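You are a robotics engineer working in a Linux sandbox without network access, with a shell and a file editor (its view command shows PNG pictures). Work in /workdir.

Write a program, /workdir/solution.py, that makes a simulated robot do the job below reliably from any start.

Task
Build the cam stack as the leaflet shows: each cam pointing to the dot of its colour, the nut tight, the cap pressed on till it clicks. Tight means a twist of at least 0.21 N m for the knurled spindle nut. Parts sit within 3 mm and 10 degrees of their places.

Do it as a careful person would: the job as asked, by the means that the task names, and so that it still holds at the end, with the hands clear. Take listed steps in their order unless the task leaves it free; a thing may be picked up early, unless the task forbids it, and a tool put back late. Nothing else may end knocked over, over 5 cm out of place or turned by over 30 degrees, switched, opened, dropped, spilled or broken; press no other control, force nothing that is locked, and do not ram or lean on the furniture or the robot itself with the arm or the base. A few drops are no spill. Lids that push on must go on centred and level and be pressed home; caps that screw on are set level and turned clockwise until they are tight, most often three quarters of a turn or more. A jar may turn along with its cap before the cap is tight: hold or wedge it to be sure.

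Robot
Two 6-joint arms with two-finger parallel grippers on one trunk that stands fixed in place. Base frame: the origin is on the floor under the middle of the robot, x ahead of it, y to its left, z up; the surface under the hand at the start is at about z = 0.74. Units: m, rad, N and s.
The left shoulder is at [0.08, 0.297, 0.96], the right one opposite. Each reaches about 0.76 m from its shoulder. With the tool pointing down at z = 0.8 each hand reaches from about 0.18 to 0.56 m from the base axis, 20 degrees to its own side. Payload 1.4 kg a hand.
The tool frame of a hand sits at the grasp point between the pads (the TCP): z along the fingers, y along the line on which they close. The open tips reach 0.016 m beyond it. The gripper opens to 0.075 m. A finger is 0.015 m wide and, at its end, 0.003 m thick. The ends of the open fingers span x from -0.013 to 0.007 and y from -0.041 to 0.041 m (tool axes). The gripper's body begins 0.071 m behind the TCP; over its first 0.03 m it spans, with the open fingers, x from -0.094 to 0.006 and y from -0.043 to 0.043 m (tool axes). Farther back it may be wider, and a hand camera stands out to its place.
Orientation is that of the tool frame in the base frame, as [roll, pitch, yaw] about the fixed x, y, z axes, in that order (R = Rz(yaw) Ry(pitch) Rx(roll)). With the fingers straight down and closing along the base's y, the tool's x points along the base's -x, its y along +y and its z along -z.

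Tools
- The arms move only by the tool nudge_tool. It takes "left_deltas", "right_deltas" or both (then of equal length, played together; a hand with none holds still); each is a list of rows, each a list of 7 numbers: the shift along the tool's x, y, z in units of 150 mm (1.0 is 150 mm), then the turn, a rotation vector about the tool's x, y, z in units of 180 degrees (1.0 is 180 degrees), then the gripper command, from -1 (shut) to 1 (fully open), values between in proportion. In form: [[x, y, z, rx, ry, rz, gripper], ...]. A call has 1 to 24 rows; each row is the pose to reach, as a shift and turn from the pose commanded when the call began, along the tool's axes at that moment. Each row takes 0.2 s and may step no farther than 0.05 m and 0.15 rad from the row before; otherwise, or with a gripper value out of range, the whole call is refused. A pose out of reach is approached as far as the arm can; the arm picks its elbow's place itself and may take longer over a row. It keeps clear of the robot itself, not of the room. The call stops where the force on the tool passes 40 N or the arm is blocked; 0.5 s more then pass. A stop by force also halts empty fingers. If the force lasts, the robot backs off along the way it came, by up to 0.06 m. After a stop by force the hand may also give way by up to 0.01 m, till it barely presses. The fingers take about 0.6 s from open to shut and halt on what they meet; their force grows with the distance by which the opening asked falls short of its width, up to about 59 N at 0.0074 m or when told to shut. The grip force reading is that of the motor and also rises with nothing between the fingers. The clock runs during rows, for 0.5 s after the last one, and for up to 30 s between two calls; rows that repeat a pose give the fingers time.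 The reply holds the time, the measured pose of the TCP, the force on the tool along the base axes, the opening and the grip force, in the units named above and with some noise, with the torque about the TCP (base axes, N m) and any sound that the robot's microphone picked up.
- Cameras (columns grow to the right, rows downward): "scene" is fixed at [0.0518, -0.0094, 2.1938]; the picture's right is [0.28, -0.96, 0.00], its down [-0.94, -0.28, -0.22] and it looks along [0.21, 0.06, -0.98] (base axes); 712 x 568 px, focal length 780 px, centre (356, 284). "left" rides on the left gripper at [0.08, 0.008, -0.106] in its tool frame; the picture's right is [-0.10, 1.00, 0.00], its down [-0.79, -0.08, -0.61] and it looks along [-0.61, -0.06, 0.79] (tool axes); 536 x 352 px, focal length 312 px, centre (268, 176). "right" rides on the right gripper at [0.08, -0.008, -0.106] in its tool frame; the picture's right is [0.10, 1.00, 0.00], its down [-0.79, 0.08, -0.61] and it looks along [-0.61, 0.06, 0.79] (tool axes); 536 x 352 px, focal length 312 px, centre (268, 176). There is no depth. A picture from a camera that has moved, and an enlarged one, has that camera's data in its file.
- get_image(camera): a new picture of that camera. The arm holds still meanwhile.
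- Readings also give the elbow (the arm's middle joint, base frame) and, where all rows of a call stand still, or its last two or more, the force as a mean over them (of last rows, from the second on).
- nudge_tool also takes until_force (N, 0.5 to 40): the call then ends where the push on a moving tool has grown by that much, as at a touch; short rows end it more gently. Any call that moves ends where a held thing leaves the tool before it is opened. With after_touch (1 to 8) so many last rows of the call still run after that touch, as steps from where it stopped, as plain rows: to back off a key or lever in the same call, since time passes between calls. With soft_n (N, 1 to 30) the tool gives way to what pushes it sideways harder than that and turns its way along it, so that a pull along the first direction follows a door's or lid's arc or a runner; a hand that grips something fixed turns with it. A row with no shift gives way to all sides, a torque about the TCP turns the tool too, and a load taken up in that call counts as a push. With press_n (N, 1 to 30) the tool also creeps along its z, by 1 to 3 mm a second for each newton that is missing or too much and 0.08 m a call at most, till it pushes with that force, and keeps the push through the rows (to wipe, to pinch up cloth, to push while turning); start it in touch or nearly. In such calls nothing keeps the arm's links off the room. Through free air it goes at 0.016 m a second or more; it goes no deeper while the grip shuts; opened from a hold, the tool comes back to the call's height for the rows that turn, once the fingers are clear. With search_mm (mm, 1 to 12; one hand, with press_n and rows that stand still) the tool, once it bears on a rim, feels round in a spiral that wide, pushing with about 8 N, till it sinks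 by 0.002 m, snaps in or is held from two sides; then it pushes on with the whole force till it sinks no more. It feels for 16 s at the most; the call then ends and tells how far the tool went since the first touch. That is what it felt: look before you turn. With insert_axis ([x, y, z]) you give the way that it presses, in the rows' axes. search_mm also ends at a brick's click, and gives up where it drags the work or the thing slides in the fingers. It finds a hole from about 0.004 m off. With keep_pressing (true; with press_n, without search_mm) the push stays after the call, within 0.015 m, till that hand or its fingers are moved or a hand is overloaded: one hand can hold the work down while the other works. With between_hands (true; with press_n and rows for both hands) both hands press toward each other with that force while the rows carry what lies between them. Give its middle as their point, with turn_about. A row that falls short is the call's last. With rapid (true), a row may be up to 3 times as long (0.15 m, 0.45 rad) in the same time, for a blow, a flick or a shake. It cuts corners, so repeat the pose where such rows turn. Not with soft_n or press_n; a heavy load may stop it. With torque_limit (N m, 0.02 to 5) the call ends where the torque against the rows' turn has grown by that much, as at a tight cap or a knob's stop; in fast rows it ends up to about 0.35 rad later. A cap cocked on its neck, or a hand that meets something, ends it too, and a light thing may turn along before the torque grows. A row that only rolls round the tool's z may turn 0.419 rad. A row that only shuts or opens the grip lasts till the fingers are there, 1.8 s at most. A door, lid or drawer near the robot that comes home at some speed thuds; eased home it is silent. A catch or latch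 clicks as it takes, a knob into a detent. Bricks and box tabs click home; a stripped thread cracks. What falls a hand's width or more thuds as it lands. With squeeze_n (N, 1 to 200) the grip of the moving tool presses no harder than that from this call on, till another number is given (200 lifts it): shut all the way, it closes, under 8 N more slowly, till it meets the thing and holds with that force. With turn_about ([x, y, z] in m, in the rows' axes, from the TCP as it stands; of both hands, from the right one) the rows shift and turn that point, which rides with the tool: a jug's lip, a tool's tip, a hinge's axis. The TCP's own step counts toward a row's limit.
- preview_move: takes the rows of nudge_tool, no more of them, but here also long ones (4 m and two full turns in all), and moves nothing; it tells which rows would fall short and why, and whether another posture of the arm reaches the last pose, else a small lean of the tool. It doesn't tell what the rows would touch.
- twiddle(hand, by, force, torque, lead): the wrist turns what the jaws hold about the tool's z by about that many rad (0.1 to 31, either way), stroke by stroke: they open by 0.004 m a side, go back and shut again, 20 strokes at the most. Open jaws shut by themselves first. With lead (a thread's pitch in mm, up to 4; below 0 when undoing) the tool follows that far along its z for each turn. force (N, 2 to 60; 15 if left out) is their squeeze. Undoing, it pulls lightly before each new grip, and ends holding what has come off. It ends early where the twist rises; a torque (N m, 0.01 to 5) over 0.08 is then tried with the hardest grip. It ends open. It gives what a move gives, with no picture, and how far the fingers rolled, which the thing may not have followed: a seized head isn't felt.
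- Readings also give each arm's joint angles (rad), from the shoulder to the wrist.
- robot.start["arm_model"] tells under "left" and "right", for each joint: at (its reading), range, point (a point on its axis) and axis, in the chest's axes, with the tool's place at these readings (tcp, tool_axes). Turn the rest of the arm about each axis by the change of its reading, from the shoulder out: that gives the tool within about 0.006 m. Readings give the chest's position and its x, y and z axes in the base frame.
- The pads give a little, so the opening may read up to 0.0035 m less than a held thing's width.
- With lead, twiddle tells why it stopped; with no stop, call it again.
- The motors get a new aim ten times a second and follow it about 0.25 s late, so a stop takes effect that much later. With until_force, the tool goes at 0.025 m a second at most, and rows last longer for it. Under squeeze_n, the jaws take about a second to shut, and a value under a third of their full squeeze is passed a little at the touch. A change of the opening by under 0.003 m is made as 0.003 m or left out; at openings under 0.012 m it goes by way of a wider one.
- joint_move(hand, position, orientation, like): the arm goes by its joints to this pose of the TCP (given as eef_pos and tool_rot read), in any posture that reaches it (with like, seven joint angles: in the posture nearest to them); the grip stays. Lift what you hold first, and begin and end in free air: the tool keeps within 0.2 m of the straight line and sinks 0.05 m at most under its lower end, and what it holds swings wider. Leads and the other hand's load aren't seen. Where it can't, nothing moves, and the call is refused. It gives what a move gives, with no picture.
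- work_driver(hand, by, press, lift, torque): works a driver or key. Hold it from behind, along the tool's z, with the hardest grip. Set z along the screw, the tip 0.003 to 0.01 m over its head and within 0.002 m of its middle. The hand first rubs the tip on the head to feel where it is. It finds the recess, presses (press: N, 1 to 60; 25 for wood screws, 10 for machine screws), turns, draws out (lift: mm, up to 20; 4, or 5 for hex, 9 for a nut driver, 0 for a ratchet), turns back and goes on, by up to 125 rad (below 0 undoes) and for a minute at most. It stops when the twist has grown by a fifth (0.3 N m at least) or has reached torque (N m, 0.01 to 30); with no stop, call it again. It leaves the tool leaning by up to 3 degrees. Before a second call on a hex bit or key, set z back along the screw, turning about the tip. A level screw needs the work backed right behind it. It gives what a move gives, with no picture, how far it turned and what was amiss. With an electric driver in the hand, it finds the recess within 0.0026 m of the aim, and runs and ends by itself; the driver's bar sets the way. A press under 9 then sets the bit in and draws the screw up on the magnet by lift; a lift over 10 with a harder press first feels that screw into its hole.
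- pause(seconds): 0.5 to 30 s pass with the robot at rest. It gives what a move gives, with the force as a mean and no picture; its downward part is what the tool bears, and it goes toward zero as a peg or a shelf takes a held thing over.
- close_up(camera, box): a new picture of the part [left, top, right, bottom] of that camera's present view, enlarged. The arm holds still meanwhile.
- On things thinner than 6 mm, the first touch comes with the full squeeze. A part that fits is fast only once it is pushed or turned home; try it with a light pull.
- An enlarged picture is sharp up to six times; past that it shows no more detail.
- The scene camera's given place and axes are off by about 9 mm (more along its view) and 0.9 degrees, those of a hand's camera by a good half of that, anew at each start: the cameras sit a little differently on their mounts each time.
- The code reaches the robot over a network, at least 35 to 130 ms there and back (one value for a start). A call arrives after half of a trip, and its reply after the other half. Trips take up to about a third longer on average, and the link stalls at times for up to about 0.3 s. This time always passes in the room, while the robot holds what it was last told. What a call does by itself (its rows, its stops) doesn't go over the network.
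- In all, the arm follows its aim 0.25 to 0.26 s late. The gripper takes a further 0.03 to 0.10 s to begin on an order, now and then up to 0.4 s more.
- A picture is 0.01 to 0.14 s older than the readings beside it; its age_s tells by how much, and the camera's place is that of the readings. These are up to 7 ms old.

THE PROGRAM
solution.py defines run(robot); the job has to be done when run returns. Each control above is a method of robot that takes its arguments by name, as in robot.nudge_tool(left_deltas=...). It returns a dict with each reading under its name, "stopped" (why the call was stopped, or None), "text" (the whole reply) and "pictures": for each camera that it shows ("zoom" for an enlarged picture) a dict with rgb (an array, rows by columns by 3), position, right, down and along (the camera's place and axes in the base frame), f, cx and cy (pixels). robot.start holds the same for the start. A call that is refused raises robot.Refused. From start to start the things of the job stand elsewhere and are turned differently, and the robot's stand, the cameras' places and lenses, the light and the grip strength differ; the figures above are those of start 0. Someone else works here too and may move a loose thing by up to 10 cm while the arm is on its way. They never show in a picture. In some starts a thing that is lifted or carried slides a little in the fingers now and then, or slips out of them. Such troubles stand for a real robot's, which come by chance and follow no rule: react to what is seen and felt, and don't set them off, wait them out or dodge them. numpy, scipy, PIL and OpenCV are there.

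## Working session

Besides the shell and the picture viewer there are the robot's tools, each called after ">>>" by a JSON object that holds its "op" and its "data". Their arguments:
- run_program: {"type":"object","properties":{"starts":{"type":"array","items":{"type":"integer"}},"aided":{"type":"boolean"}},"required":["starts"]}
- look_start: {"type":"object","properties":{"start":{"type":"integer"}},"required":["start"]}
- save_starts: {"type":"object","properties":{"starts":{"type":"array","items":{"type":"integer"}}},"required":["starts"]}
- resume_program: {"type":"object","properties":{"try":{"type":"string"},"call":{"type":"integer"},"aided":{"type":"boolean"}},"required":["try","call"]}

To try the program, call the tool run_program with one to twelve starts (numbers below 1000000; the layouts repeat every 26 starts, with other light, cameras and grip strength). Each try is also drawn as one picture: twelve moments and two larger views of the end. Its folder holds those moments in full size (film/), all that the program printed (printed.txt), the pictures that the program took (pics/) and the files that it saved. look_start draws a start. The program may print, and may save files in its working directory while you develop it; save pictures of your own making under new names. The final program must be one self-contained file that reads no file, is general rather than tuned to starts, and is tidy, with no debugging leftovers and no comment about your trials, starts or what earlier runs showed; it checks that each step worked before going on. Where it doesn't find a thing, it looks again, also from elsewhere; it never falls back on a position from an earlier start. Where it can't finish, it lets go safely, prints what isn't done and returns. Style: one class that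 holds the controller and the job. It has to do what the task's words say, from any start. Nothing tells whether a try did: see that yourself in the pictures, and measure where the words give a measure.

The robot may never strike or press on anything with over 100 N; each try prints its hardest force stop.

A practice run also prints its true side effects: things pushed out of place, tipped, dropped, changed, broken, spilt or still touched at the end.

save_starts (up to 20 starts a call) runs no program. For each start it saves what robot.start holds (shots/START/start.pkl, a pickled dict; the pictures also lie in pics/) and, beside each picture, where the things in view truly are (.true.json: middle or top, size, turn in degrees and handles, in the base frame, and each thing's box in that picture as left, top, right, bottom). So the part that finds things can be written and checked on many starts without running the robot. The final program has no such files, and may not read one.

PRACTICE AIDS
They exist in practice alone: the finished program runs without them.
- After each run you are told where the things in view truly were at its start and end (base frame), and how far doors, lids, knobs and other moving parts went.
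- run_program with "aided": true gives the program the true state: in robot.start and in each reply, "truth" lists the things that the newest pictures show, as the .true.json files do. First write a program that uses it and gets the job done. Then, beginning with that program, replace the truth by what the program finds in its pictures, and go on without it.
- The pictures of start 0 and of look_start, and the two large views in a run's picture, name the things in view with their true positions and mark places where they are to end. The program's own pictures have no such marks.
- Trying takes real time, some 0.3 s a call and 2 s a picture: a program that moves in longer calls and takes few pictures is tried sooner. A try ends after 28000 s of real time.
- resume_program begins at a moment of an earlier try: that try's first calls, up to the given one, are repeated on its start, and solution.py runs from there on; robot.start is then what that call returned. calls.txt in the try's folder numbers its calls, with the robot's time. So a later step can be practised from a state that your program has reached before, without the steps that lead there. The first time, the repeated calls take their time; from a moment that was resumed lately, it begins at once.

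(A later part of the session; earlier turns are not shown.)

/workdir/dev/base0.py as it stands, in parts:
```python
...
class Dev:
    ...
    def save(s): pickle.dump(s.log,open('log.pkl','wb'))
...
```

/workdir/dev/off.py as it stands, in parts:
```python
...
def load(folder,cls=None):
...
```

>>> {"op": "run_program", "data": {"starts": [260,261,263,270,271,273,275,277,279,281,284,285]}}

```text
start 260: the program ran to its end; ended at 1114 s after 619 calls; force stops 0; side effects: none; picture: runs/053_start260/film.png
truly, at the start (base frame, m): spindle stand middle [0.532, 0.128, 0.826], turned -39.0 degrees; brass spacer ring middle [0.368, -0.114, 0.762], turned 31.0 degrees; white cam middle [0.343, 0.338, 0.744], turned 44.0 degrees; brass spacer ring middle [0.426, -0.152, 0.762], turned 98.0 degrees; green cam middle [0.368, 0.223, 0.744], turned 9.0 degrees; brass spacer ring middle [0.334, -0.204, 0.762], turned 134.0 degrees; yellow cam middle [0.53, 0.257, 0.755], turned -175.0 degrees; brass spacer ring middle [0.467, -0.022, 0.744], turned -74.0 degrees; blue cam middle [0.487, 0.541, 0.755], turned -110.0 degrees; brass spacer ring middle [0.334, -0.314, 0.744], turned -176.0 degrees; orange cam middle [0.323, 0.446, 0.744], turned 97.0 degrees; bronze bearing sleeve middle [0.489, -0.248, 0.765], turned 55.0 degrees; knurled spindle nut middle [0.467, -0.206, 0.765], turned -92.0 degrees; black spindle cap middle [0.39, -0.32, 0.751], turned 126.0 degrees; black parts board middle [0.47, 0.392, 0.749], turned -85.0 degrees; black parts board middle [0.428, -0.174, 0.749], turned -92.0 degrees
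truly, at the end (base frame, m): spindle stand middle [0.363, 0.043, 0.826], turned -53.0 degrees; red cam middle [0.361, 0.037, 0.768], turned -112.0 degrees; white cam middle [0.37, 0.044, 0.786], turned 7.0 degrees; green cam middle [0.359, 0.049, 0.804], turned 127.0 degrees; yellow cam middle [0.367, 0.038, 0.822], turned -53.0 degrees; blue cam middle [0.357, 0.043, 0.84], turned -176.0 degrees; orange cam middle [0.366, 0.049, 0.858], turned 63.0 degrees; bronze bearing sleeve middle [0.363, 0.044, 0.885], turned 155.0 degrees; knurled spindle nut middle [0.363, 0.043, 0.87], turned -162.0 degrees; black spindle cap middle [0.363, 0.043, 0.907], turned 89.0 degrees; black parts board middle [0.47, 0.392, 0.749], turned -85.0 degrees; black parts board middle [0.428, -0.174, 0.749], turned -92.0 degrees; duster middle [0.621, -0.434, 0.757], its own corners [[0.685, -0.503, 0.741], [0.721, -0.427, 0.749], [0.531, -0.388, 0.741], [0.56, -0.526, 0.741]], 27% lying open
The cam stack is built.

start 261: the program ran to its end; ended at 1238 s after 713 calls; force stops 0; side effects: none; picture: runs/053_start261/film.png
truly, at the start (base frame, m): spindle stand middle [0.573, 0.028, 0.826], turned 112.0 degrees; red cam middle [0.549, 0.348, 0.762], turned -11.0 degrees; brass spacer ring middle [0.481, -0.15, 0.744], turned 80.0 degrees; white cam middle [0.443, 0.113, 0.744], turned 157.0 degrees; brass spacer ring middle [0.433, -0.432, 0.752], turned -8.0 degrees; green cam middle [0.37, 0.173, 0.744], turned -139.0 degrees; brass spacer ring middle [0.569, -0.276, 0.762], turned 157.0 degrees; yellow cam middle [0.542, 0.17, 0.762], turned -13.0 degrees; brass spacer ring middle [0.547, -0.151, 0.744], turned -113.0 degrees; blue cam middle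 [0.404, 0.398, 0.754], turned 163.0 degrees; brass spacer ring middle [0.416, -0.307, 0.752], turned 90.0 degrees; orange cam middle [0.421, 0.322, 0.762], turned 1.0 degrees; bronze bearing sleeve middle [0.373, -0.42, 0.747], turned 160.0 degrees; knurled spindle nut middle [0.565, -0.329, 0.765], turned -93.0 degrees; black spindle cap middle [0.522, -0.499, 0.751], turned -51.0 degrees; black parts board middle [0.501, 0.258, 0.749], turned -91.0 degrees
truly, at the end (base frame, m): spindle stand middle [0.363, -0.002, 0.826], turned 104.0 degrees; red cam middle [0.368, 0.003, 0.768], turned 44.0 degrees; white cam middle [0.357, 0.0, 0.786], turned 164.0 degrees; green cam middle [0.364, -0.008, 0.804], turned -77.0 degrees; yellow cam middle [0.362, 0.004, 0.822], turned 102.0 degrees; blue cam middle [0.369, -0.004, 0.84], turned -20.0 degrees; orange cam middle [0.358, -0.006, 0.858], turned -142.0 degrees; bronze bearing sleeve middle [0.363, -0.002, 0.885], turned -98.0 degrees; knurled spindle nut middle [0.363, -0.002, 0.87], turned -76.0 degrees; black spindle cap middle [0.363, -0.002, 0.907], turned 25.0 degrees; black parts board middle [0.527, -0.296, 0.749], turned -93.0 degrees; black parts board middle [0.501, 0.258, 0.749], turned -91.0 degrees
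The cam stack is built.

start 263: the program ran to its end; ended at 1174 s after 663 calls; force stops 0; side effects: none; picture: runs/053_start263/film.png
truly, at the start (base frame, m): spindle stand middle [0.47, 0.017, 0.826], turned 66.0 degrees; red cam middle [0.513, 0.27, 0.762], turned 61.0 degrees; brass spacer ring middle [0.382, -0.26, 0.762], turned -90.0 degrees; white cam middle [0.434, 0.171, 0.762], turned -10.0 degrees; brass spacer ring middle [0.462, -0.274, 0.762], turned 90.0 degrees; green cam middle [0.332, 0.241, 0.744], turned -50.0 degrees; brass spacer ring middle [0.371, -0.484, 0.744], turned 62.0 degrees; yellow cam middle [0.503, 0.18, 0.762], turned 10.0 degrees; brass spacer ring middle [0.533, -0.108, 0.744], turned 149.0 degrees; blue cam middle [0.476, 0.419, 0.754], turned -68.0 degrees; brass spacer ring middle [0.335, -0.412, 0.744], turned 86.0 degrees; orange cam middle [0.356, 0.353, 0.744], turned 47.0 degrees; bronze bearing sleeve middle [0.476, -0.403, 0.765], turned -154.0 degrees; knurled spindle nut middle [0.508, -0.346, 0.765], turned -93.0 degrees; black spindle cap middle [0.446, -0.346, 0.769], turned 137.0 degrees; black parts board middle [0.464, 0.271, 0.749], turned -99.0 degrees
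truly, at the end (base frame, m): spindle stand middle [0.369, -0.016, 0.826], turned 58.0 degrees; red cam middle [0.375, -0.016, 0.768], turned -2.0 degrees; brass spacer ring middle [0.368, -0.016, 0.795], turned -25.0 degrees; white cam middle [0.365, -0.01, 0.786], turned 118.0 degrees; brass spacer ring middle [0.368, -0.016, 0.813], turned 135.0 degrees; green cam middle [0.365, -0.022, 0.804], turned -121.0 degrees; brass spacer ring middle [0.368, -0.016, 0.849], turned 89.0 degrees; yellow cam middle [0.372, -0.01, 0.822], turned 58.0 degrees; blue cam middle [0.371, -0.022, 0.84], turned -65.0 degrees; brass spacer ring middle [0.368, -0.016, 0.831], turned 96.0 degrees; orange cam middle [0.362, -0.015, 0.858], turned 173.0 degrees; bronze bearing sleeve middle [0.369, -0.016, 0.885], turned -102.0 degrees; knurled spindle nut middle [0.369, -0.016, 0.87], turned -163.0 degrees; black spindle cap middle [0.369, -0.016, 0.907], turned 158.0 degrees; black parts board middle [0.464, 0.271, 0.749], turned -99.0 degrees; black parts board middle [0.469, -0.313, 0.749], turned -93.0 degrees
The cam stack is built.

start 270: the program ran to its end; ended at 1182 s after 650 calls; force stops 0; side effects: none; picture: runs/053_start270/film.png
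truly, at the start (base frame, m): spindle stand middle [0.548, -0.084, 0.826], turned -68.0 degrees; red cam middle [0.558, 0.256, 0.762], turned 70.0 degrees; brass spacer ring middle [0.508, -0.268, 0.762], turned -1.0 degrees; white cam middle [0.413, 0.112, 0.755], turned -170.0 degrees; brass spacer ring middle [0.495, -0.482, 0.752], turned -171.0 degrees; green cam middle [0.485, 0.202, 0.762], turned -149.0 degrees; brass spacer ring middle [0.493, -0.406, 0.762], turned 84.0 degrees; yellow cam middle [0.562, 0.166, 0.762], turned 19.0 degrees; brass spacer ring middle [0.581, -0.267, 0.762], turned 170.0 degrees; blue cam middle [0.561, 0.34, 0.762], turned 44.0 degrees; brass spacer ring middle [0.423, -0.336, 0.762], turned -3.0 degrees; orange cam middle [0.387, 0.276, 0.744], turned -94.0 degrees; bronze bearing sleeve middle [0.369, -0.347, 0.747], turned 9.0 degrees; knurled spindle nut middle [0.544, -0.372, 0.765], turned -93.0 degrees; black spindle cap middle [0.426, -0.425, 0.769], turned 59.0 degrees; black parts board middle [0.51, 0.25, 0.749], turned -90.0 degrees
truly, at the end (base frame, m): spindle stand middle [0.371, -0.005, 0.826], turned -72.0 degrees; red cam middle [0.367, -0.009, 0.768], turned -132.0 degrees; white cam middle [0.377, -0.006, 0.786], turned -12.0 degrees; green cam middle [0.369, 0.002, 0.804], turned 108.0 degrees; yellow cam middle [0.372, -0.011, 0.822], turned -74.0 degrees; blue cam middle [0.364, -0.003, 0.84], turned 164.0 degrees; orange cam middle [0.376, 0.0, 0.858], turned 42.0 degrees; bronze bearing sleeve middle [0.371, -0.004, 0.885], turned 51.0 degrees; knurled spindle nut middle [0.371, -0.005, 0.87], turned -80.0 degrees; black spindle cap middle [0.371, -0.005, 0.907], turned 128.0 degrees; black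 parts board middle [0.505, -0.339, 0.749], turned -93.0 degrees; black parts board middle [0.51, 0.25, 0.749], turned -90.0 degrees
Setback: the left arm was stopped on its way.
The cam stack is built.

start 271: the program ran to its end; ended at 1247 s after 710 calls; force stops 0; side effects: none; picture: runs/053_start271/film.png
truly, at the start (base frame, m): spindle stand middle [0.599, -0.031, 0.826], turned -20.0 degrees; red cam middle [0.619, 0.414, 0.762], turned -166.0 degrees; brass spacer ring middle [0.506, -0.185, 0.762], turned -94.0 degrees; white cam middle [0.423, 0.147, 0.744], turned 83.0 degrees; brass spacer ring middle [0.409, -0.386, 0.752], turned -100.0 degrees; green cam middle [0.572, 0.304, 0.762], turned -162.0 degrees; brass spacer ring middle [0.513, -0.421, 0.752], turned 175.0 degrees; yellow cam middle [0.645, 0.294, 0.762], turned -64.0 degrees; brass spacer ring middle [0.67, -0.166, 0.744], turned 92.0 degrees; blue cam middle [0.617, 0.482, 0.755], turned 0.0 degrees; brass spacer ring middle [0.471, -0.242, 0.762], turned 139.0 degrees; orange cam middle [0.487, 0.243, 0.744], turned -68.0 degrees; bronze bearing sleeve middle [0.449, -0.433, 0.747], turned -2.0 degrees; knurled spindle nut middle [0.572, -0.32, 0.765], turned -98.0 degrees; black spindle cap middle [0.465, -0.302, 0.769], turned 151.0 degrees; black parts board middle [0.537, -0.283, 0.749], turned -98.0 degrees
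truly, at the end (base frame, m): spindle stand middle [0.391, 0.015, 0.826], turned -20.0 degrees; green cam middle [0.385, 0.017, 0.804], turned 159.0 degrees; yellow cam middle [0.397, 0.013, 0.822], turned -22.0 degrees; blue cam middle [0.386, 0.011, 0.84], turned -144.0 degrees; orange cam middle [0.39, 0.022, 0.858], turned 94.0 degrees; bronze bearing sleeve middle [0.391, 0.015, 0.885], turned 47.0 degrees; knurled spindle nut middle [0.391, 0.015, 0.87], turned -52.0 degrees; black spindle cap middle [0.391, 0.015, 0.907], turned -170.0 degrees; black parts board middle [0.536, -0.283, 0.749], turned -98.0 degrees; black parts board middle [0.595, 0.331, 0.749], turned -78.0 degrees
The cam stack is built.

start 273: the program ran to its end; ended at 1095 s after 615 calls; force stops 0; side effects: none; picture: runs/053_start273/film.png
truly, at the start (base frame, m): spindle stand middle [0.45, -0.004, 0.826], turned -124.0 degrees; red cam middle [0.587, 0.15, 0.744], turned -157.0 degrees; brass spacer ring middle [0.463, -0.284, 0.762], turned 96.0 degrees; white cam middle [0.465, 0.141, 0.762], turned -34.0 degrees; brass spacer ring middle [0.317, -0.418, 0.744], turned 48.0 degrees; green cam middle [0.449, 0.378, 0.762], turned -68.0 degrees; brass spacer ring middle [0.506, -0.424, 0.762], turned -97.0 degrees; yellow cam middle [0.545, 0.288, 0.762], turned 42.0 degrees; brass spacer ring middle [0.542, -0.152, 0.744], turned -124.0 degrees; blue cam middle [0.52, 0.36, 0.762], turned -141.0 degrees; brass spacer ring middle [0.46, -0.445, 0.762], turned -107.0 degrees; orange cam middle [0.322, 0.313, 0.744], turned -157.0 degrees; bronze bearing sleeve middle [0.456, -0.39, 0.765], turned -112.0 degrees; knurled spindle nut middle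 [0.502, -0.369, 0.765], turned -94.0 degrees; black spindle cap middle [0.382, -0.306, 0.769], turned 61.0 degrees; black parts board middle [0.494, 0.281, 0.749], turned -75.0 degrees
truly, at the end (base frame, m): spindle stand middle [0.367, 0.01, 0.826], turned -128.0 degrees; red cam middle [0.36, 0.01, 0.768], turned 172.0 degrees; brass spacer ring middle [0.367, 0.01, 0.795], turned 136.0 degrees; white cam middle [0.369, 0.004, 0.786], turned -68.0 degrees; brass spacer ring middle [0.366, 0.01, 0.813], turned 57.0 degrees; green cam middle [0.371, 0.015, 0.804], turned 52.0 degrees; brass spacer ring middle [0.367, 0.01, 0.831], turned -1.0 degrees; yellow cam middle [0.363, 0.004, 0.822], turned -128.0 degrees; brass spacer ring middle [0.366, 0.01, 0.777], turned -125.0 degrees; blue cam middle [0.364, 0.016, 0.84], turned 110.0 degrees; brass spacer ring middle [0.367, 0.01, 0.849], turned -116.0 degrees; orange cam middle [0.373, 0.008, 0.858], turned -12.0 degrees; bronze bearing sleeve middle [0.367, 0.01, 0.885], turned -35.0 degrees; knurled spindle nut middle [0.367, 0.01, 0.87], turned -60.0 degrees; black spindle cap middle [0.367, 0.01, 0.907], turned 114.0 degrees; black parts board middle [0.465, -0.335, 0.749], turned -94.0 degrees
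The cam stack is built.

start 275: the program ran to its end; ended at 1429 s after 730 calls; force stops 0; side effects: none; picture: runs/053_start275/film.png
truly, at the start (base frame, m): spindle stand middle [0.469, 0.067, 0.826], turned 122.0 degrees; red cam middle [0.463, 0.434, 0.762], turned 68.0 degrees; brass spacer ring middle [0.367, -0.034, 0.752], turned -179.0 degrees; white cam middle [0.382, 0.372, 0.762], turned -95.0 degrees; brass spacer ring middle [0.463, -0.149, 0.762], turned -25.0 degrees; green cam middle [0.315, 0.413, 0.762], turned -70.0 degrees; brass spacer ring middle [0.408, -0.264, 0.762], turned -68.0 degrees; yellow cam middle [0.464, 0.344, 0.762], turned 17.0 degrees; brass spacer ring middle [0.552, -0.04, 0.744], turned 81.0 degrees; blue cam middle [0.466, 0.582, 0.744], turned -131.0 degrees; brass spacer ring middle [0.361, -0.353, 0.744], turned -43.0 degrees; orange cam middle [0.292, 0.305, 0.744], turned -48.0 degrees; bronze bearing sleeve middle [0.428, -0.33, 0.747], turned -1.0 degrees; knurled spindle nut middle [0.461, -0.2, 0.765], turned -89.0 degrees; black spindle cap middle [0.355, -0.191, 0.769], turned 87.0 degrees; black parts board middle [0.414, 0.429, 0.749], turned -92.0 degrees
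truly, at the end (base frame, m): spindle stand middle [0.377, 0.062, 0.826], turned 115.0 degrees; red cam middle [0.38, 0.067, 0.768], turned 55.0 degrees; white cam middle [0.37, 0.062, 0.786], turned 175.0 degrees; green cam middle [0.38, 0.056, 0.804], turned -64.0 degrees; yellow cam middle [0.374, 0.068, 0.822], turned 114.0 degrees; blue cam middle [0.383, 0.061, 0.84], turned -8.0 degrees; orange cam middle [0.372, 0.057, 0.858], turned -131.0 degrees; bronze bearing sleeve middle [0.377, 0.062, 0.885], turned 68.0 degrees; knurled spindle nut middle [0.377, 0.062, 0.87], turned -85.0 degrees; black spindle cap middle [0.377, 0.062, 0.907], turned 112.0 degrees; black parts board middle [0.416, 0.43, 0.749], turned -92.0 degrees; black parts board middle [0.42, -0.17, 0.749], turned -89.0 degrees; duster middle [0.571, -0.434, 0.757], its own corners [[0.635, -0.504, 0.741], [0.671, -0.427, 0.749], [0.48, -0.389, 0.741], [0.509, -0.526, 0.741]], 27% lying open
The cam stack is built.

start 277: the program ran to its end; ended at 1252 s after 705 calls; force stops 0; side effects: none; picture: runs/053_start277/film.png
truly, at the start (base frame, m): spindle stand middle [0.413, 0.085, 0.826], turned 123.0 degrees; red cam middle [0.508, 0.406, 0.762], turned 69.0 degrees; brass spacer ring middle [0.418, -0.069, 0.762], turned -89.0 degrees; white cam middle [0.338, 0.429, 0.744], turned 53.0 degrees; brass spacer ring middle [0.495, -0.36, 0.744], turned -49.0 degrees; green cam middle [0.327, 0.358, 0.744], turned 82.0 degrees; brass spacer ring middle [0.453, -0.331, 0.744], turned 4.0 degrees; yellow cam middle [0.512, 0.316, 0.762], turned 19.0 degrees; brass spacer ring middle [0.582, -0.059, 0.744], turned 29.0 degrees; blue cam middle [0.513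, 0.547, 0.752], turned 155.0 degrees; brass spacer ring middle [0.46, -0.254, 0.762], turned -52.0 degrees; orange cam middle [0.424, 0.347, 0.762], turned 119.0 degrees; bronze bearing sleeve middle [0.394, -0.138, 0.765], turned 175.0 degrees; knurled spindle nut middle [0.496, -0.198, 0.765], turned -93.0 degrees; black spindle cap middle [0.359, -0.263, 0.769], turned -46.0 degrees; black parts board middle [0.46, 0.4, 0.749], turned -90.0 degrees
truly, at the end (base frame, m): spindle stand middle [0.359, 0.046, 0.826], turned 115.0 degrees; red cam middle [0.363, 0.051, 0.768], turned 55.0 degrees; white cam middle [0.352, 0.047, 0.786], turned 175.0 degrees; green cam middle [0.362, 0.04, 0.804], turned -65.0 degrees; yellow cam middle [0.356, 0.052, 0.822], turned 114.0 degrees; blue cam middle [0.365, 0.045, 0.84], turned -8.0 degrees; orange cam middle [0.355, 0.041, 0.858], turned -130.0 degrees; bronze bearing sleeve middle [0.359, 0.046, 0.885], turned -170.0 degrees; knurled spindle nut middle [0.359, 0.046, 0.87], turned -105.0 degrees; black spindle cap middle [0.359, 0.046, 0.907], turned 4.0 degrees; black parts board middle [0.46, 0.4, 0.749], turned -90.0 degrees; black parts board middle [0.458, -0.164, 0.749], turned -93.0 degrees
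The cam stack is built.

start 279: the program ran to its end; ended at 1369 s after 752 calls; force stops 0; side effects: none; picture: runs/053_start279/film.png
truly, at the start (base frame, m): spindle stand middle [0.591, 0.131, 0.826], turned -70.0 degrees; red cam middle [0.556, 0.439, 0.762], turned 72.0 degrees; brass spacer ring middle [0.386, -0.089, 0.762], turned -127.0 degrees; white cam middle [0.43, 0.273, 0.744], turned -172.0 degrees; brass spacer ring middle [0.438, -0.344, 0.744], turned 110.0 degrees; green cam middle [0.478, 0.563, 0.76], turned -41.0 degrees; brass spacer ring middle [0.323, -0.212, 0.752], turned -90.0 degrees; yellow cam middle [0.566, 0.309, 0.762], turned 144.0 degrees; brass spacer ring middle [0.552, -0.072, 0.744], turned 141.0 degrees; blue cam middle [0.555, 0.523, 0.762], turned 46.0 degrees; brass spacer ring middle [0.316, -0.132, 0.744], turned -29.0 degrees; orange cam middle [0.385, 0.471, 0.744], turned -121.0 degrees; bronze bearing sleeve middle [0.486, -0.277, 0.765], turned -22.0 degrees; knurled spindle nut middle [0.474, -0.191, 0.765], turned -90.0 degrees; black spindle cap middle [0.428, -0.234, 0.769], turned -87.0 degrees; black parts board middle [0.435, -0.16, 0.749], turned -90.0 degrees
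truly, at the end (base frame, m): spindle stand middle [0.354, 0.05, 0.826], turned -72.0 degrees; red cam middle [0.35, 0.045, 0.768], turned -132.0 degrees; white cam middle [0.36, 0.049, 0.786], turned -12.0 degrees; green cam middle [0.352, 0.057, 0.804], turned 107.0 degrees; yellow cam middle [0.355, 0.044, 0.822], turned -74.0 degrees; blue cam middle [0.348, 0.052, 0.84], turned 165.0 degrees; orange cam middle [0.359, 0.055, 0.858], turned 42.0 degrees; bronze bearing sleeve middle [0.354, 0.05, 0.885], turned 47.0 degrees; knurled spindle nut middle [0.354, 0.05, 0.87], turned -86.0 degrees; black spindle cap middle [0.354, 0.05, 0.907], turned 0.0 degrees; black parts board middle [0.508, 0.431, 0.749], turned -88.0 degrees; black parts board middle [0.435, -0.16, 0.749], turned -90.0 degrees
The cam stack is built.

start 281: the program ran to its end; ended at 1344 s after 686 calls; force stops 0; side effects: none; picture: runs/053_start281/film.png
truly, at the start (base frame, m): spindle stand middle [0.577, -0.014, 0.826], turned -73.0 degrees; red cam middle [0.563, 0.296, 0.762], turned 70.0 degrees; brass spacer ring middle [0.427, -0.187, 0.762], turned 156.0 degrees; white cam middle [0.472, 0.25, 0.762], turned -67.0 degrees; brass spacer ring middle [0.501, -0.462, 0.744], turned -94.0 degrees; green cam middle [0.483, 0.136, 0.744], turned -2.0 degrees; brass spacer ring middle [0.334, -0.188, 0.752], turned -76.0 degrees; yellow cam middle [0.562, 0.184, 0.762], turned 135.0 degrees; brass spacer ring middle [0.545, -0.156, 0.762], turned 93.0 degrees; blue cam middle [0.566, 0.381, 0.762], turned 44.0 degrees; brass spacer ring middle [0.426, -0.426, 0.744], turned 85.0 degrees; orange cam middle [0.47, 0.361, 0.762], turned 122.0 degrees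; bronze bearing sleeve middle [0.344, -0.262, 0.765], turned -73.0 degrees; knurled spindle nut middle [0.477, -0.273, 0.765], turned -95.0 degrees; black spindle cap middle [0.489, -0.332, 0.769], turned -4.0 degrees; black parts board middle [0.515, 0.29, 0.749], turned -90.0 degrees
truly, at the end (base frame, m): spindle stand middle [0.381, 0.013, 0.826], turned -82.0 degrees; red cam middle [0.376, 0.009, 0.768], turned -143.0 degrees; brass spacer ring middle [0.381, 0.013, 0.777], turned -170.0 degrees; white cam middle [0.387, 0.011, 0.786], turned -23.0 degrees; green cam middle [0.38, 0.02, 0.804], turned 98.0 degrees; brass spacer ring middle [0.381, 0.013, 0.795], turned 62.0 degrees; yellow cam middle [0.382, 0.007, 0.822], turned -85.0 degrees; blue cam middle [0.375, 0.016, 0.84], turned 154.0 degrees; orange cam middle [0.387, 0.016, 0.858], turned 31.0 degrees; bronze bearing sleeve middle [0.381, 0.013, 0.885], turned 19.0 degrees; knurled spindle nut middle [0.381, 0.013, 0.87], turned -66.0 degrees; black spindle cap middle [0.381, 0.013, 0.907], turned 50.0 degrees; black parts board middle [0.44, -0.238, 0.749], turned -95.0 degrees; black parts board middle [0.515, 0.29, 0.749], turned -90.0 degrees
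The cam stack is built.

start 284: the program ran to its end; ended at 1221 s after 703 calls; force stops 0; side effects: none; picture: runs/053_start284/film.png
truly, at the start (base frame, m): spindle stand middle [0.481, 0.033, 0.826], turned -8.0 degrees; red cam middle [0.558, 0.306, 0.762], turned 69.0 degrees; brass spacer ring middle [0.403, -0.213, 0.744], turned -11.0 degrees; white cam middle [0.449, 0.15, 0.744], turned -11.0 degrees; brass spacer ring middle [0.388, -0.323, 0.744], turned 121.0 degrees; green cam middle [0.373, 0.213, 0.744], turned 170.0 degrees; brass spacer ring middle [0.488, -0.397, 0.752], turned -2.0 degrees; yellow cam middle [0.562, 0.216, 0.762], turned 19.0 degrees; brass spacer ring middle [0.615, -0.157, 0.762], turned 172.0 degrees; blue cam middle [0.558, 0.441, 0.756], turned 129.0 degrees; brass spacer ring middle [0.575, -0.407, 0.752], turned 13.0 degrees; orange cam middle [0.435, 0.385, 0.762], turned 6.0 degrees; bronze bearing sleeve middle [0.421, -0.376, 0.765], turned 47.0 degrees; knurled spindle nut middle [0.555, -0.293, 0.765], turned -92.0 degrees; black spindle cap middle [0.471, -0.448, 0.751], turned 35.0 degrees; black parts board middle [0.516, -0.26, 0.749], turned -92.0 degrees
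truly, at the end (base frame, m): spindle stand middle [0.349, 0.007, 0.826], turned -23.0 degrees; red cam middle [0.35, 0.001, 0.768], turned -83.0 degrees; white cam middle [0.354, 0.011, 0.786], turned 39.0 degrees; green cam middle [0.343, 0.009, 0.804], turned 157.0 degrees; yellow cam middle [0.356, 0.005, 0.822], turned -20.0 degrees; blue cam middle [0.344, 0.003, 0.84], turned -145.0 degrees; orange cam middle [0.349, 0.014, 0.858], turned 94.0 degrees; bronze bearing sleeve middle [0.349, 0.007, 0.885], turned 40.0 degrees; knurled spindle nut middle [0.349, 0.007, 0.87], turned -73.0 degrees; black spindle cap middle [0.349, 0.007, 0.907], turned 103.0 degrees; black parts board middle [0.516, -0.26, 0.749], turned -92.0 degrees; black parts board middle [0.51, 0.3, 0.749], turned -90.0 degrees
The cam stack is built.

start 285: the program ran to its end; ended at 1276 s after 682 calls; force stops 0; side effects: none; picture: runs/053_start285/film.png
truly, at the start (base frame, m): spindle stand middle [0.509, -0.023, 0.826], turned 19.0 degrees; red cam middle [0.551, 0.265, 0.762], turned 67.0 degrees; brass spacer ring middle [0.409, -0.218, 0.762], turned 102.0 degrees; white cam middle [0.372, 0.281, 0.744], turned 25.0 degrees; brass spacer ring middle [0.326, -0.391, 0.744], turned -168.0 degrees; green cam middle [0.415, 0.203, 0.762], turned 158.0 degrees; brass spacer ring middle [0.375, -0.257, 0.762], turned -169.0 degrees; yellow cam middle [0.551, 0.175, 0.762], turned 16.0 degrees; brass spacer ring middle [0.529, -0.163, 0.752], turned -7.0 degrees; blue cam middle [0.558, 0.349, 0.762], turned 41.0 degrees; brass spacer ring middle [0.529, -0.474, 0.744], turned -32.0 degrees; orange cam middle [0.446, 0.11, 0.744], turned 8.0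 degrees; bronze bearing sleeve middle [0.36, -0.336, 0.765], turned 124.0 degrees; knurled spindle nut middle [0.493, -0.329, 0.765], turned -100.0 degrees; black spindle cap middle [0.444, -0.38, 0.769], turned 71.0 degrees; black parts board middle [0.503, 0.261, 0.749], turned -93.0 degrees
truly, at the end (base frame, m): spindle stand middle [0.365, -0.002, 0.826], turned 9.0 degrees; red cam middle [0.369, -0.007, 0.768], turned -51.0 degrees; brass spacer ring middle [0.365, -0.001, 0.777], turned 113.0 degrees; white cam middle [0.367, 0.005, 0.786], turned 69.0 degrees; brass spacer ring middle [0.364, -0.002, 0.813], turned -139.0 degrees; green cam middle [0.358, -0.003, 0.804], turned -171.0 degrees; brass spacer ring middle [0.365, -0.002, 0.795], turned -158.0 degrees; yellow cam middle [0.371, -0.001, 0.822], turned 9.0 degrees; blue cam middle [0.362, -0.008, 0.84], turned -112.0 degrees; orange cam middle [0.361, 0.004, 0.858], turned 126.0 degrees; bronze bearing sleeve middle [0.365, -0.001, 0.885], turned 162.0 degrees; knurled spindle nut middle [0.365, -0.002, 0.87], turned -84.0 degrees; black spindle cap middle [0.365, -0.002, 0.907], turned 122.0 degrees; black parts board middle [0.459, -0.292, 0.749], turned -99.0 degrees; black parts board middle [0.503, 0.261, 0.749], turned -93.0 degrees
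The cam stack is built.
```

```bash
cd /workdir; cmp solution.py dev/final_051.py && echo same; cat runs/053_start270/printed.txt; echo ----; cat runs/053_start271/printed.txt; echo ----; cat /tmp/pick.py; echo ----; cat /tmp/seq.py; ls runs/053_start270 runs/053_start270/pics | head -100
```

```text
same
Setback: the left arm was stopped on its way.
The cam stack is built.
----
The cam stack is built.
----
import glob,json,os,numpy as np
from PIL import Image, ImageDraw
ends={189:(0.377,0.005,22,'white'),194:(0.394,0.013,10,'red'),200:(0.398,0.022,85,'red'),204:(0.352,-0.005,73,'red'),205:(0.394,0.028,72,'red')}
ims=[]
for s,(x,y,yaw,name) in ends.items():
    fs=sorted(glob.glob('051_start%d/pics/*.json'%s),key=lambda f:int(os.path.basename(f).split('_')[0]))[3:]
    good=[]
    for i,f in enumerate(fs):
        j=json.load(open(f))
        if 'zoom' not in f: continue
        p=np.array([x,y,0.77])-j['position']; z=p@j['along']
        u,v=j['cx']+j['f']*(p@j['right'])/z, j['cy']+j['f']*(p@j['down'])/z
        if 0.2<z<0.42 and 0<u<536 and 0<v<352 and j['f']>900: good.append(f)
    print(s,len(fs),[os.path.basename(g).split('_')[0] for g in good][:12])
    for f in good[(2 if name=='white' else 0):][:2]:
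        im=Image.open(f[:-5]+'.png').convert('RGB'); im.thumbnail((400,300)); ImageDraw.Draw(im).text((3,3),'%d %s'%(s,os.path.basename(f))); ims.append(im)
W=Image.new('RGB',(400*4,300*3))
for i,im in enumerate(ims): W.paste(im,(400*(i%4),300*(i//4)))
W.save('/tmp/a.png')
----
import glob,json,os,sys,numpy as np
d=sys.argv[1]
calls=[l.split() for l in open(d+'/calls.txt') if 'image' in l or 'close_up' in l]
fs=sorted(glob.glob(d+'/pics/*.json'),key=lambda f:int(os.path.basename(f).split('_')[0]))[3:]
out=[]
for c,f in zip(calls,fs):
    j=json.load(open(f)); p=np.array(j['position'])
    out.append('%s%s(%.0f,%.0f,%.0f)'%(c[0],os.path.basename(f).split('_')[1][0],*(p*100)))
print(' '.join(out[int(sys.argv[2]):int(sys.argv[3])]))
runs/053_start270:
calls.txt
film
film.png
pics
printed.txt
solution.py

runs/053_start270/pics:
000_left.json
000_left.png
000_right.json
000_right.png
000_scene.json
000_scene.png
003_left.json
003_left.png
006_left.json
006_left.png
008_left.json
008_left.png
010_left.json
010_left.png
013_left.json
013_left.png
015_left.json
015_left.png
017_left.json
017_left.png
020_left.json
020_left.png
022_left.json
022_left.png
023_zoom.json
023_zoom.png
026_zoom.json
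026_zoom.png
028_zoom.json
028_zoom.png
033_right.json
033_right.png
035_right.json
035_right.png
038_right.json
038_right.png
040_right.json
040_right.png
042_right.json
042_right.png
045_right.json
045_right.png
047_right.json
047_right.png
049_right.json
049_right.png
052_right.json
052_right.png
053_zoom.json
053_zoom.png
055_zoom.json
055_zoom.png
058_zoom.json
058_zoom.png
062_zoom.json
062_zoom.png
065_left.json
065_left.png
078_zoom.json
078_zoom.png
081_left.json
081_left.png
084_zoom.json
084_zoom.png
094_zoom.json
094_zoom.png
097_zoom.json
097_zoom.png
103_zoom.json
103_zoom.png
115_zoom.json
115_zoom.png
116_zoom.json
116_zoom.png
120_right.json
120_right.png
124_zoom.json
124_zoom.png
132_zoom.json
132_zoom.png
135_zoom.json
135_zoom.png
140_zoom.json
140_zoom.png
150_zoom.json
150_zoom.png
151_zoom.json
151_zoom.png
155_left.json
155_left.png
157_left.json
```

```bash
cd /workdir/runs; head -c 1500 053_start270/calls.txt; echo; wc 053_start270/calls.txt; grep -n "was stopped on its way" -B25 -A10 ../solution.py | head -120
```

```text
1 1.8 s nudge_tool
2 3.8 s nudge_tool
3 3.9 s get_image
4 5.6 s nudge_tool
5 5.6 s get_image
6 7.3 s nudge_tool
7 7.4 s get_image
8 9.0 s nudge_tool
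9 9.1 s get_image
10 12.2 s nudge_tool
11 12.3 s get_image
12 13.9 s nudge_tool
13 13.9 s get_image
14 16.4 s nudge_tool
15 16.5 s get_image
16 18.1 s nudge_tool
17 18.2 s get_image
18 22.9 s nudge_tool
19 23.0 s get_image
20 23.4 s close_up
21 25.4 s nudge_tool
22 25.5 s close_up
23 28.4 s nudge_tool
24 28.5 s close_up
25 32.6 s nudge_tool
26 34.6 s nudge_tool
27 34.7 s get_image
28 37.4 s nudge_tool
29 37.4 s get_image
30 39.9 s nudge_tool
31 40.0 s get_image
32 41.6 s nudge_tool
33 41.7 s get_image
34 44.1 s nudge_tool
35 44.2 s get_image
36 45.8 s nudge_tool
37 45.9 s get_image
38 48.5 s nudge_tool
39 48.5 s get_image
40 50.2 s nudge_tool
41 50.2 s get_image
42 55.9 s nudge_tool
43 56.0 s get_image
44 56.3 s close_up
45 58.9 s nudge_tool
46 59.0 s close_up
47 63.3 s nudge_tool
48 63.4 s close_up
49 85.2 s nudge_tool
50 90.1 s nudge_tool
51 90.2 s close_up
52 94.9 s nudge_tool
53 95.0 s get_image
54 96.6 s nudge_tool
55 98.0 s nudge_tool
56 101.6 s nudge_tool
57 105.0 s nudge_tool
58 106.2 s nudge_tool
59 107.5 s nudge_tool
60 109.3 s nudge_tool
61 114.7 s nudge_tool
62 117.8 s nudge_tool
63 117.9 s close_up
64 123.9 s nudge_tool
65 124.0 s get_image
66 127.9 s nudge_tool
67 129.5 s nudge_tool
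68 129.6 s close_up
69 131.2 s nudge_tool
70 132.4 s nudge_tool
71 133.8 s nudge_tool
72 135.0 s nudge_tool
73 136.4 s nudge_tool
74 13
  650  2600 14642 053_start270/calls.txt
1203-            pose, axes, links = self.chain(arm, joints + self.bias(arm))
1204-            motor = links[4] + 0.06 * arm.sign * axes[4]
1205-            points.append(np.vstack([apply(pose, balls[:, :3]), np.linspace(links[2], links[3], 5), links[4], motor]))
1206-        return (self.distances(np.array(points), things) - np.r_[balls[:, 3], [0.055] * 6, 0.045]).min(axis=1)
1207-
1208-    def travel(self, arm, goal):
1209-        """Goes to the joint position through free air, by way of raised positions where the direct way is too close."""
1210-        things = self.obstacles(arm, parked=False)
1211-        ends = self.clearance(arm, [arm.joints, goal], things)
1212-        routes = [np.array([arm.joints, arm.joints + first, goal + last, goal]) for first in LIFTS for last in LIFTS]
1213-        routes = [route for route in routes if min(self.room(arm, joints) for joints in route[1:3]) > -0.01]
1214-        best, most = None, -np.inf
1215-        for route in sorted(routes, key=lambda route: np.linalg.norm(np.diff(route, axis=0) * LEVERS, axis=1).sum()):
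1216-            path = np.vstack([np.linspace(a, b, int(np.linalg.norm((b - a) * LEVERS) / 0.015) + 2)[1:]
1217-                              for a, b in zip(route, route[1:])])
1218-            away = np.linalg.norm((path[:, None] - route[[0, -1]]) * LEVERS, axis=2)
1219-            wanted = np.minimum((ends - 0.003 + 0.15 * away).min(axis=1), 0.035)
1220-            spare = (self.clearance(arm, path, things) - wanted).min()
1221-            if spare > most:
1222-                best, most = path, spare
1223-            if spare >= 0:
1224-                break
1225-        if most < -0.012:
1226-            raise Trouble('the %s arm has no free way' % arm.name)
1227-        if not self.follow(arm, best):
1228:            raise Trouble('the %s arm was stopped on its way' % arm.name)
1229-
1230-    @staticmethod
1231-    def rest(arm):
1232-        return frame(REST * [1, arm.sign, 1], DOWN)
1233-
1234-    def park(self, arm):
1235-        rest = self.solve(arm, self.rest(arm))
1236-        if np.abs(rest - arm.joints).max() > 0.15:
1237-            self.travel(arm, rest)
1238-
```

```bash
cd /workdir/runs; python3 /tmp/seq.py 053_start270 20 220; echo; grep -n "def follow" -A40 ../solution.py; 
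cat > /tmp/pick2.py <<'E'
import glob,json,os,numpy as np
from PIL import Image, ImageDraw
x,y=0.391,0.015
fs=sorted(glob.glob('053_start271/pics/*.json'),key=lambda f:int(os.path.basename(f).split('_')[0]))[3:]
good=[]
for f in fs:
    j=json.load(open(f))
    if 'zoom' not in f: continue
    p=np.array([x,y,0.77])-j['position']; z=p@j['along']
    u,v=j['cx']+j['f']*(p@j['right'])/z, j['cy']+j['f']*(p@j['down'])/z
    if 0.2<z<0.42 and 0<u<536 and 0<v<352 and j['f']>900: good.append(f)
print([os.path.basename(g) for g in good])
ims=[]
for f in good[:12]:
    im=Image.open(f[:-5]+'.png').convert('RGB'); im.thumbnail((400,300)); ImageDraw.Draw(im).text((3,3),os.path.basename(f)); ims.append(im)
W=Image.new('RGB',(400*4,300*3))
for i,im in enumerate(ims): W.paste(im,(400*(i%4),300*(i//4)))
W.save('/tmp/a.png')
E
python3 /tmp/pick2.py
```

```text
43r(33,-19,106) 44z(33,-19,106) 46z(44,-34,103) 48z(28,-2,104) 51z(39,4,93) 53l(48,8,78) 63z(30,6,100) 65l(58,32,94) 68z(58,32,91) 76z(58,33,93) 79z(31,-8,104) 84z(32,-8,99) 94z(30,6,100) 95z(30,6,100) 98r(43,-20,92) 101z(44,-20,89) 109z(44,-20,92) 111z(31,-9,103) 116z(31,-9,97) 125z(29,-11,100) 126z(29,-11,100) 129l(48,12,93) 131l(49,13,92) 134z(48,14,89) 141z(48,14,92) 144z(26,-6,101) 148z(26,-6,95) 158z(30,6,101) 159z(31,6,101) 164z(30,6,101) 167r(32,-37,92) 170z(33,-37,89) 176z(33,-37,92) 178z(31,-8,103) 182z(31,-9,97) 193z(28,-11,100) 194z(28,-11,100) 197l(39,17,92) 200z(40,17,89) 208z(40,18,92) 210z(35,8,103) 214z(35,8,97) 226z(30,6,100) 227z(30,6,100) 230r(47,-22,90) 233z(48,-23,87) 242z(47,-23,90) 244z(30,-9,102) 248z(30,-9,96) 257z(28,-11,100) 258z(28,-11,100) 261l(45,15,92) 264z(46,15,88) 271z(46,15,91) 273z(34,8,103) 277z(34,8,97) 293z(28,8,99) 294z(28,8,99) 297r(43,-31,92) 300z(44,-32,89) 308z(43,-32,92) 310z(31,-8,103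) 315z(31,-9,97) 324z(29,-11,100) 325z(29,-11,100) 328l(52,27,94) 331z(53,27,90) 336z(52,27,93) 339z(44,2,104) 344z(43,2,99) 354z(30,6,100) 355z(30,6,100) 358r(35,-51,87) 360r(44,-46,94) 363z(44,-46,91) 368z(44,-46,94) 376r(28,-19,91) 379z(28,-19,88) 388z(28,-19,91) 390z(32,-8,104) 395z(32,-8,98) 403z(29,-11,100) 404z(29,-11,100) 407l(40,35,92) 410z(40,36,88) 420l(36,35,91) 423z(36,35,88) 429z(36,35,92) 432z(31,-6,104) 436z(31,-6,99) 444z(31,6,100) 445z(31,6,100) 448r(42,-37,91) 451z(43,-37,88) 459z(44,-37,91) 461z(30,-9,103) 471z(29,-11,100) 472z(29,-11,100) 475z(30,5,105) 478z(29,-3,99) 479z(29,-3,99) 501z(29,-3,99) 502z(29,-4,99) 519z(29,-4,99) 520z(29,-4,99) 537z(29,-3,99) 538z(29,-4,99) 560z(29,-3,99) 561z(29,-3,99) 585z(26,10,97) 588r(25,-36,89) 591z(27,-36,87) 599z(27,-36,90) 601z(31,-8,104) 611z(29,-11,100) 612z(29,-11,100) 614r(32,-39,93) 617z(33,-39,89) 626z(33,-39,92) 628z(31,-9,103)

339:    def follow(self, arm, path, pace=0.035, free=True):
340-        """Goes through the joint positions; each aim leads its joint by what friction holds that joint back."""
341-        path = np.vstack([arm.joints, path])
342-        poses = [self.chain(arm, joints)[0] for joints in path]
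343-        steps = np.array([gap(b, a) for a, b in zip(poses, poses[1:])])
344-        effort = np.maximum(np.linalg.norm(steps[:, :3], axis=1), np.linalg.norm(steps[:, 3:], axis=1) * 0.27) / pace
345-        along = np.r_[0, np.cumsum(np.maximum(effort, np.abs(np.diff(self.stretch(path.T))) / 0.12) + 1e-9)]
346-        count = int(along[-1] + 2.5)
347-        speed = np.minimum(np.minimum(np.arange(count) + 1, count - np.arange(count)) * 0.4 - 0.1, 1)
348-        lag = arm.aim - arm.joints - self.flex(arm, arm.joints, arm.push)
349-        held, aims, way, lead = path[0].copy(), [], np.zeros(6), np.zeros(6)
350-        for mark in np.cumsum(speed) / speed.sum() * along[-1]:
351-            joints = np.array([np.interp(mark, along, column) for column in path.T])
352-            moving = np.abs(joints - held) > np.where((joints - held) * way > 0, 0, 0.4 * LEAST_STEP)
353-            turning = moving & ((joints - held) * way <= 0)
354-            taut = free & (way == 0) & (np.abs(lag * np.sign(joints - held) / DEAD_BAND - 1.3) < 0.6)
355-            way[moving], held[moving] = np.sign(joints - held)[moving], joints[moving]
356-            lead[turning] = np.where(taut, lag, way * DEAD_BAND)[turning]
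357-            aims.append(held + lead + self.flex(arm, held, arm.push))
358-        done = self.drive(arm, aims + aims[-1:])
359-        self.loosen(arm, np.abs(path[-1] - path[0]).max())
360-        if done and free and not arm.push:
361-            arm.aim = arm.aim + 0.4 * np.abs(way) * np.clip(arm.joints + way * DEAD_BAND - arm.aim, -0.03, 0.03)
362-        return done
363-
364-    def flex(self, arm, joints, force):
365-        """How far the soft joints give while the pads push straight down with the force."""
366-        pose, axes, points = self.chain(arm, joints + self.bias(arm))
367-        return -force * self.rates(axes, points, apply(pose, PAD))[2] / STIFFNESS
368-
369-    def press(self, arm, force):
370-        """Eases the downward push of the hand to this force, and keeps it there."""
371-        change = self.flex(arm, arm.joints, force - arm.push)
372-        count, arm.push = int(abs(force - arm.push) / 4) + 2, force
373-        return self.drive(arm, arm.aim + np.outer(np.linspace(0, 1, count + 1)[1:], change))
374-
375-    def line(self, arm, target):
376-        """Joint positions along the straight way to the target, or None if it leaves the arm's reach."""
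377-        start = self.tool(arm)
378-        step = gap(target, start)
379-        count = int(max(np.linalg.norm(step[:3]) / 0.01, np.linalg.norm(step[3:]) / 0.05)) + 1
['150_zoom.json', '185_zoom.json', '221_zoom.json', '255_zoom.json', '288_zoom.json', '361_zoom.json']
```

View /workdir/runs/053_start270/film.png

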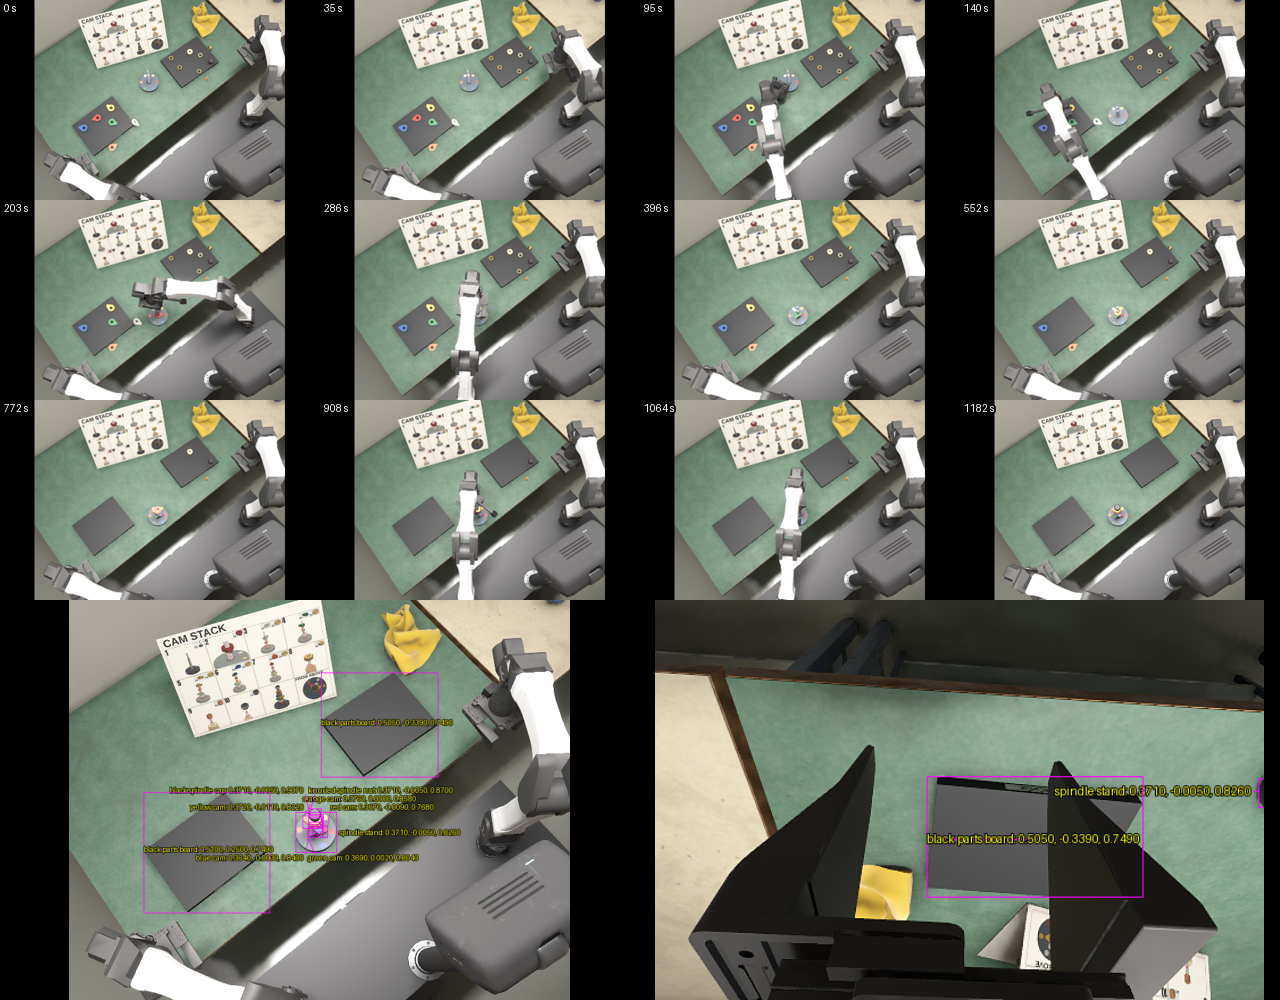

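```bash
cd /workdir/runs; sed -n 405,432p 053_start270/calls.txt | tr '\n' ';'; echo
cat > /tmp/pick3.py <<'E'
import glob,json,os,numpy as np
from PIL import Image, ImageDraw
d='053_start270'
calls=[l.split() for l in open(d+'/calls.txt') if 'image' in l or 'close_up' in l]
fs=sorted(glob.glob(d+'/pics/*.json'),key=lambda f:int(os.path.basename(f).split('_')[0]))[3:]
ims=[]
for c,f in zip(calls,fs):
    if int(c[0]) in (358,360,363,368,376,379,407,410,420,423,429,432):
        im=Image.open(f[:-5]+'.png').convert('RGB'); im.thumbnail((400,300)); ImageDraw.Draw(im).text((3,3),'call '+c[0],fill='red'); ims.append(im)
W=Image.new('RGB',(400*4,300*3))
for i,im in enumerate(ims): W.paste(im,(400*(i%4),300*(i//4)))
W.save('/tmp/b.png')
E
python3 /tmp/pick3.py
```

```text
405 705.3 s nudge_tool;406 709.2 s nudge_tool;407 709.2 s get_image;408 713.8 s nudge_tool;409 715.3 s nudge_tool;410 715.4 s close_up;411 716.8 s nudge_tool;412 718.2 s nudge_tool;413 719.6 s nudge_tool;414 721.2 s nudge_tool;415 723.6 s nudge_tool;416 725.0 s nudge_tool;417 726.4 s nudge_tool;418 728.0 s nudge_tool;419 729.4 s nudge_tool;420 729.4 s get_image;421 733.0 s nudge_tool;422 734.5 s nudge_tool;423 734.6 s close_up;424 736.1 s nudge_tool;425 737.2 s nudge_tool;426 738.4 s nudge_tool;427 739.9 s nudge_tool;428 741.7 s nudge_tool;429 741.8 s close_up;430 744.9 s nudge_tool;431 747.9 s nudge_tool;432 748.0 s close_up;
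```

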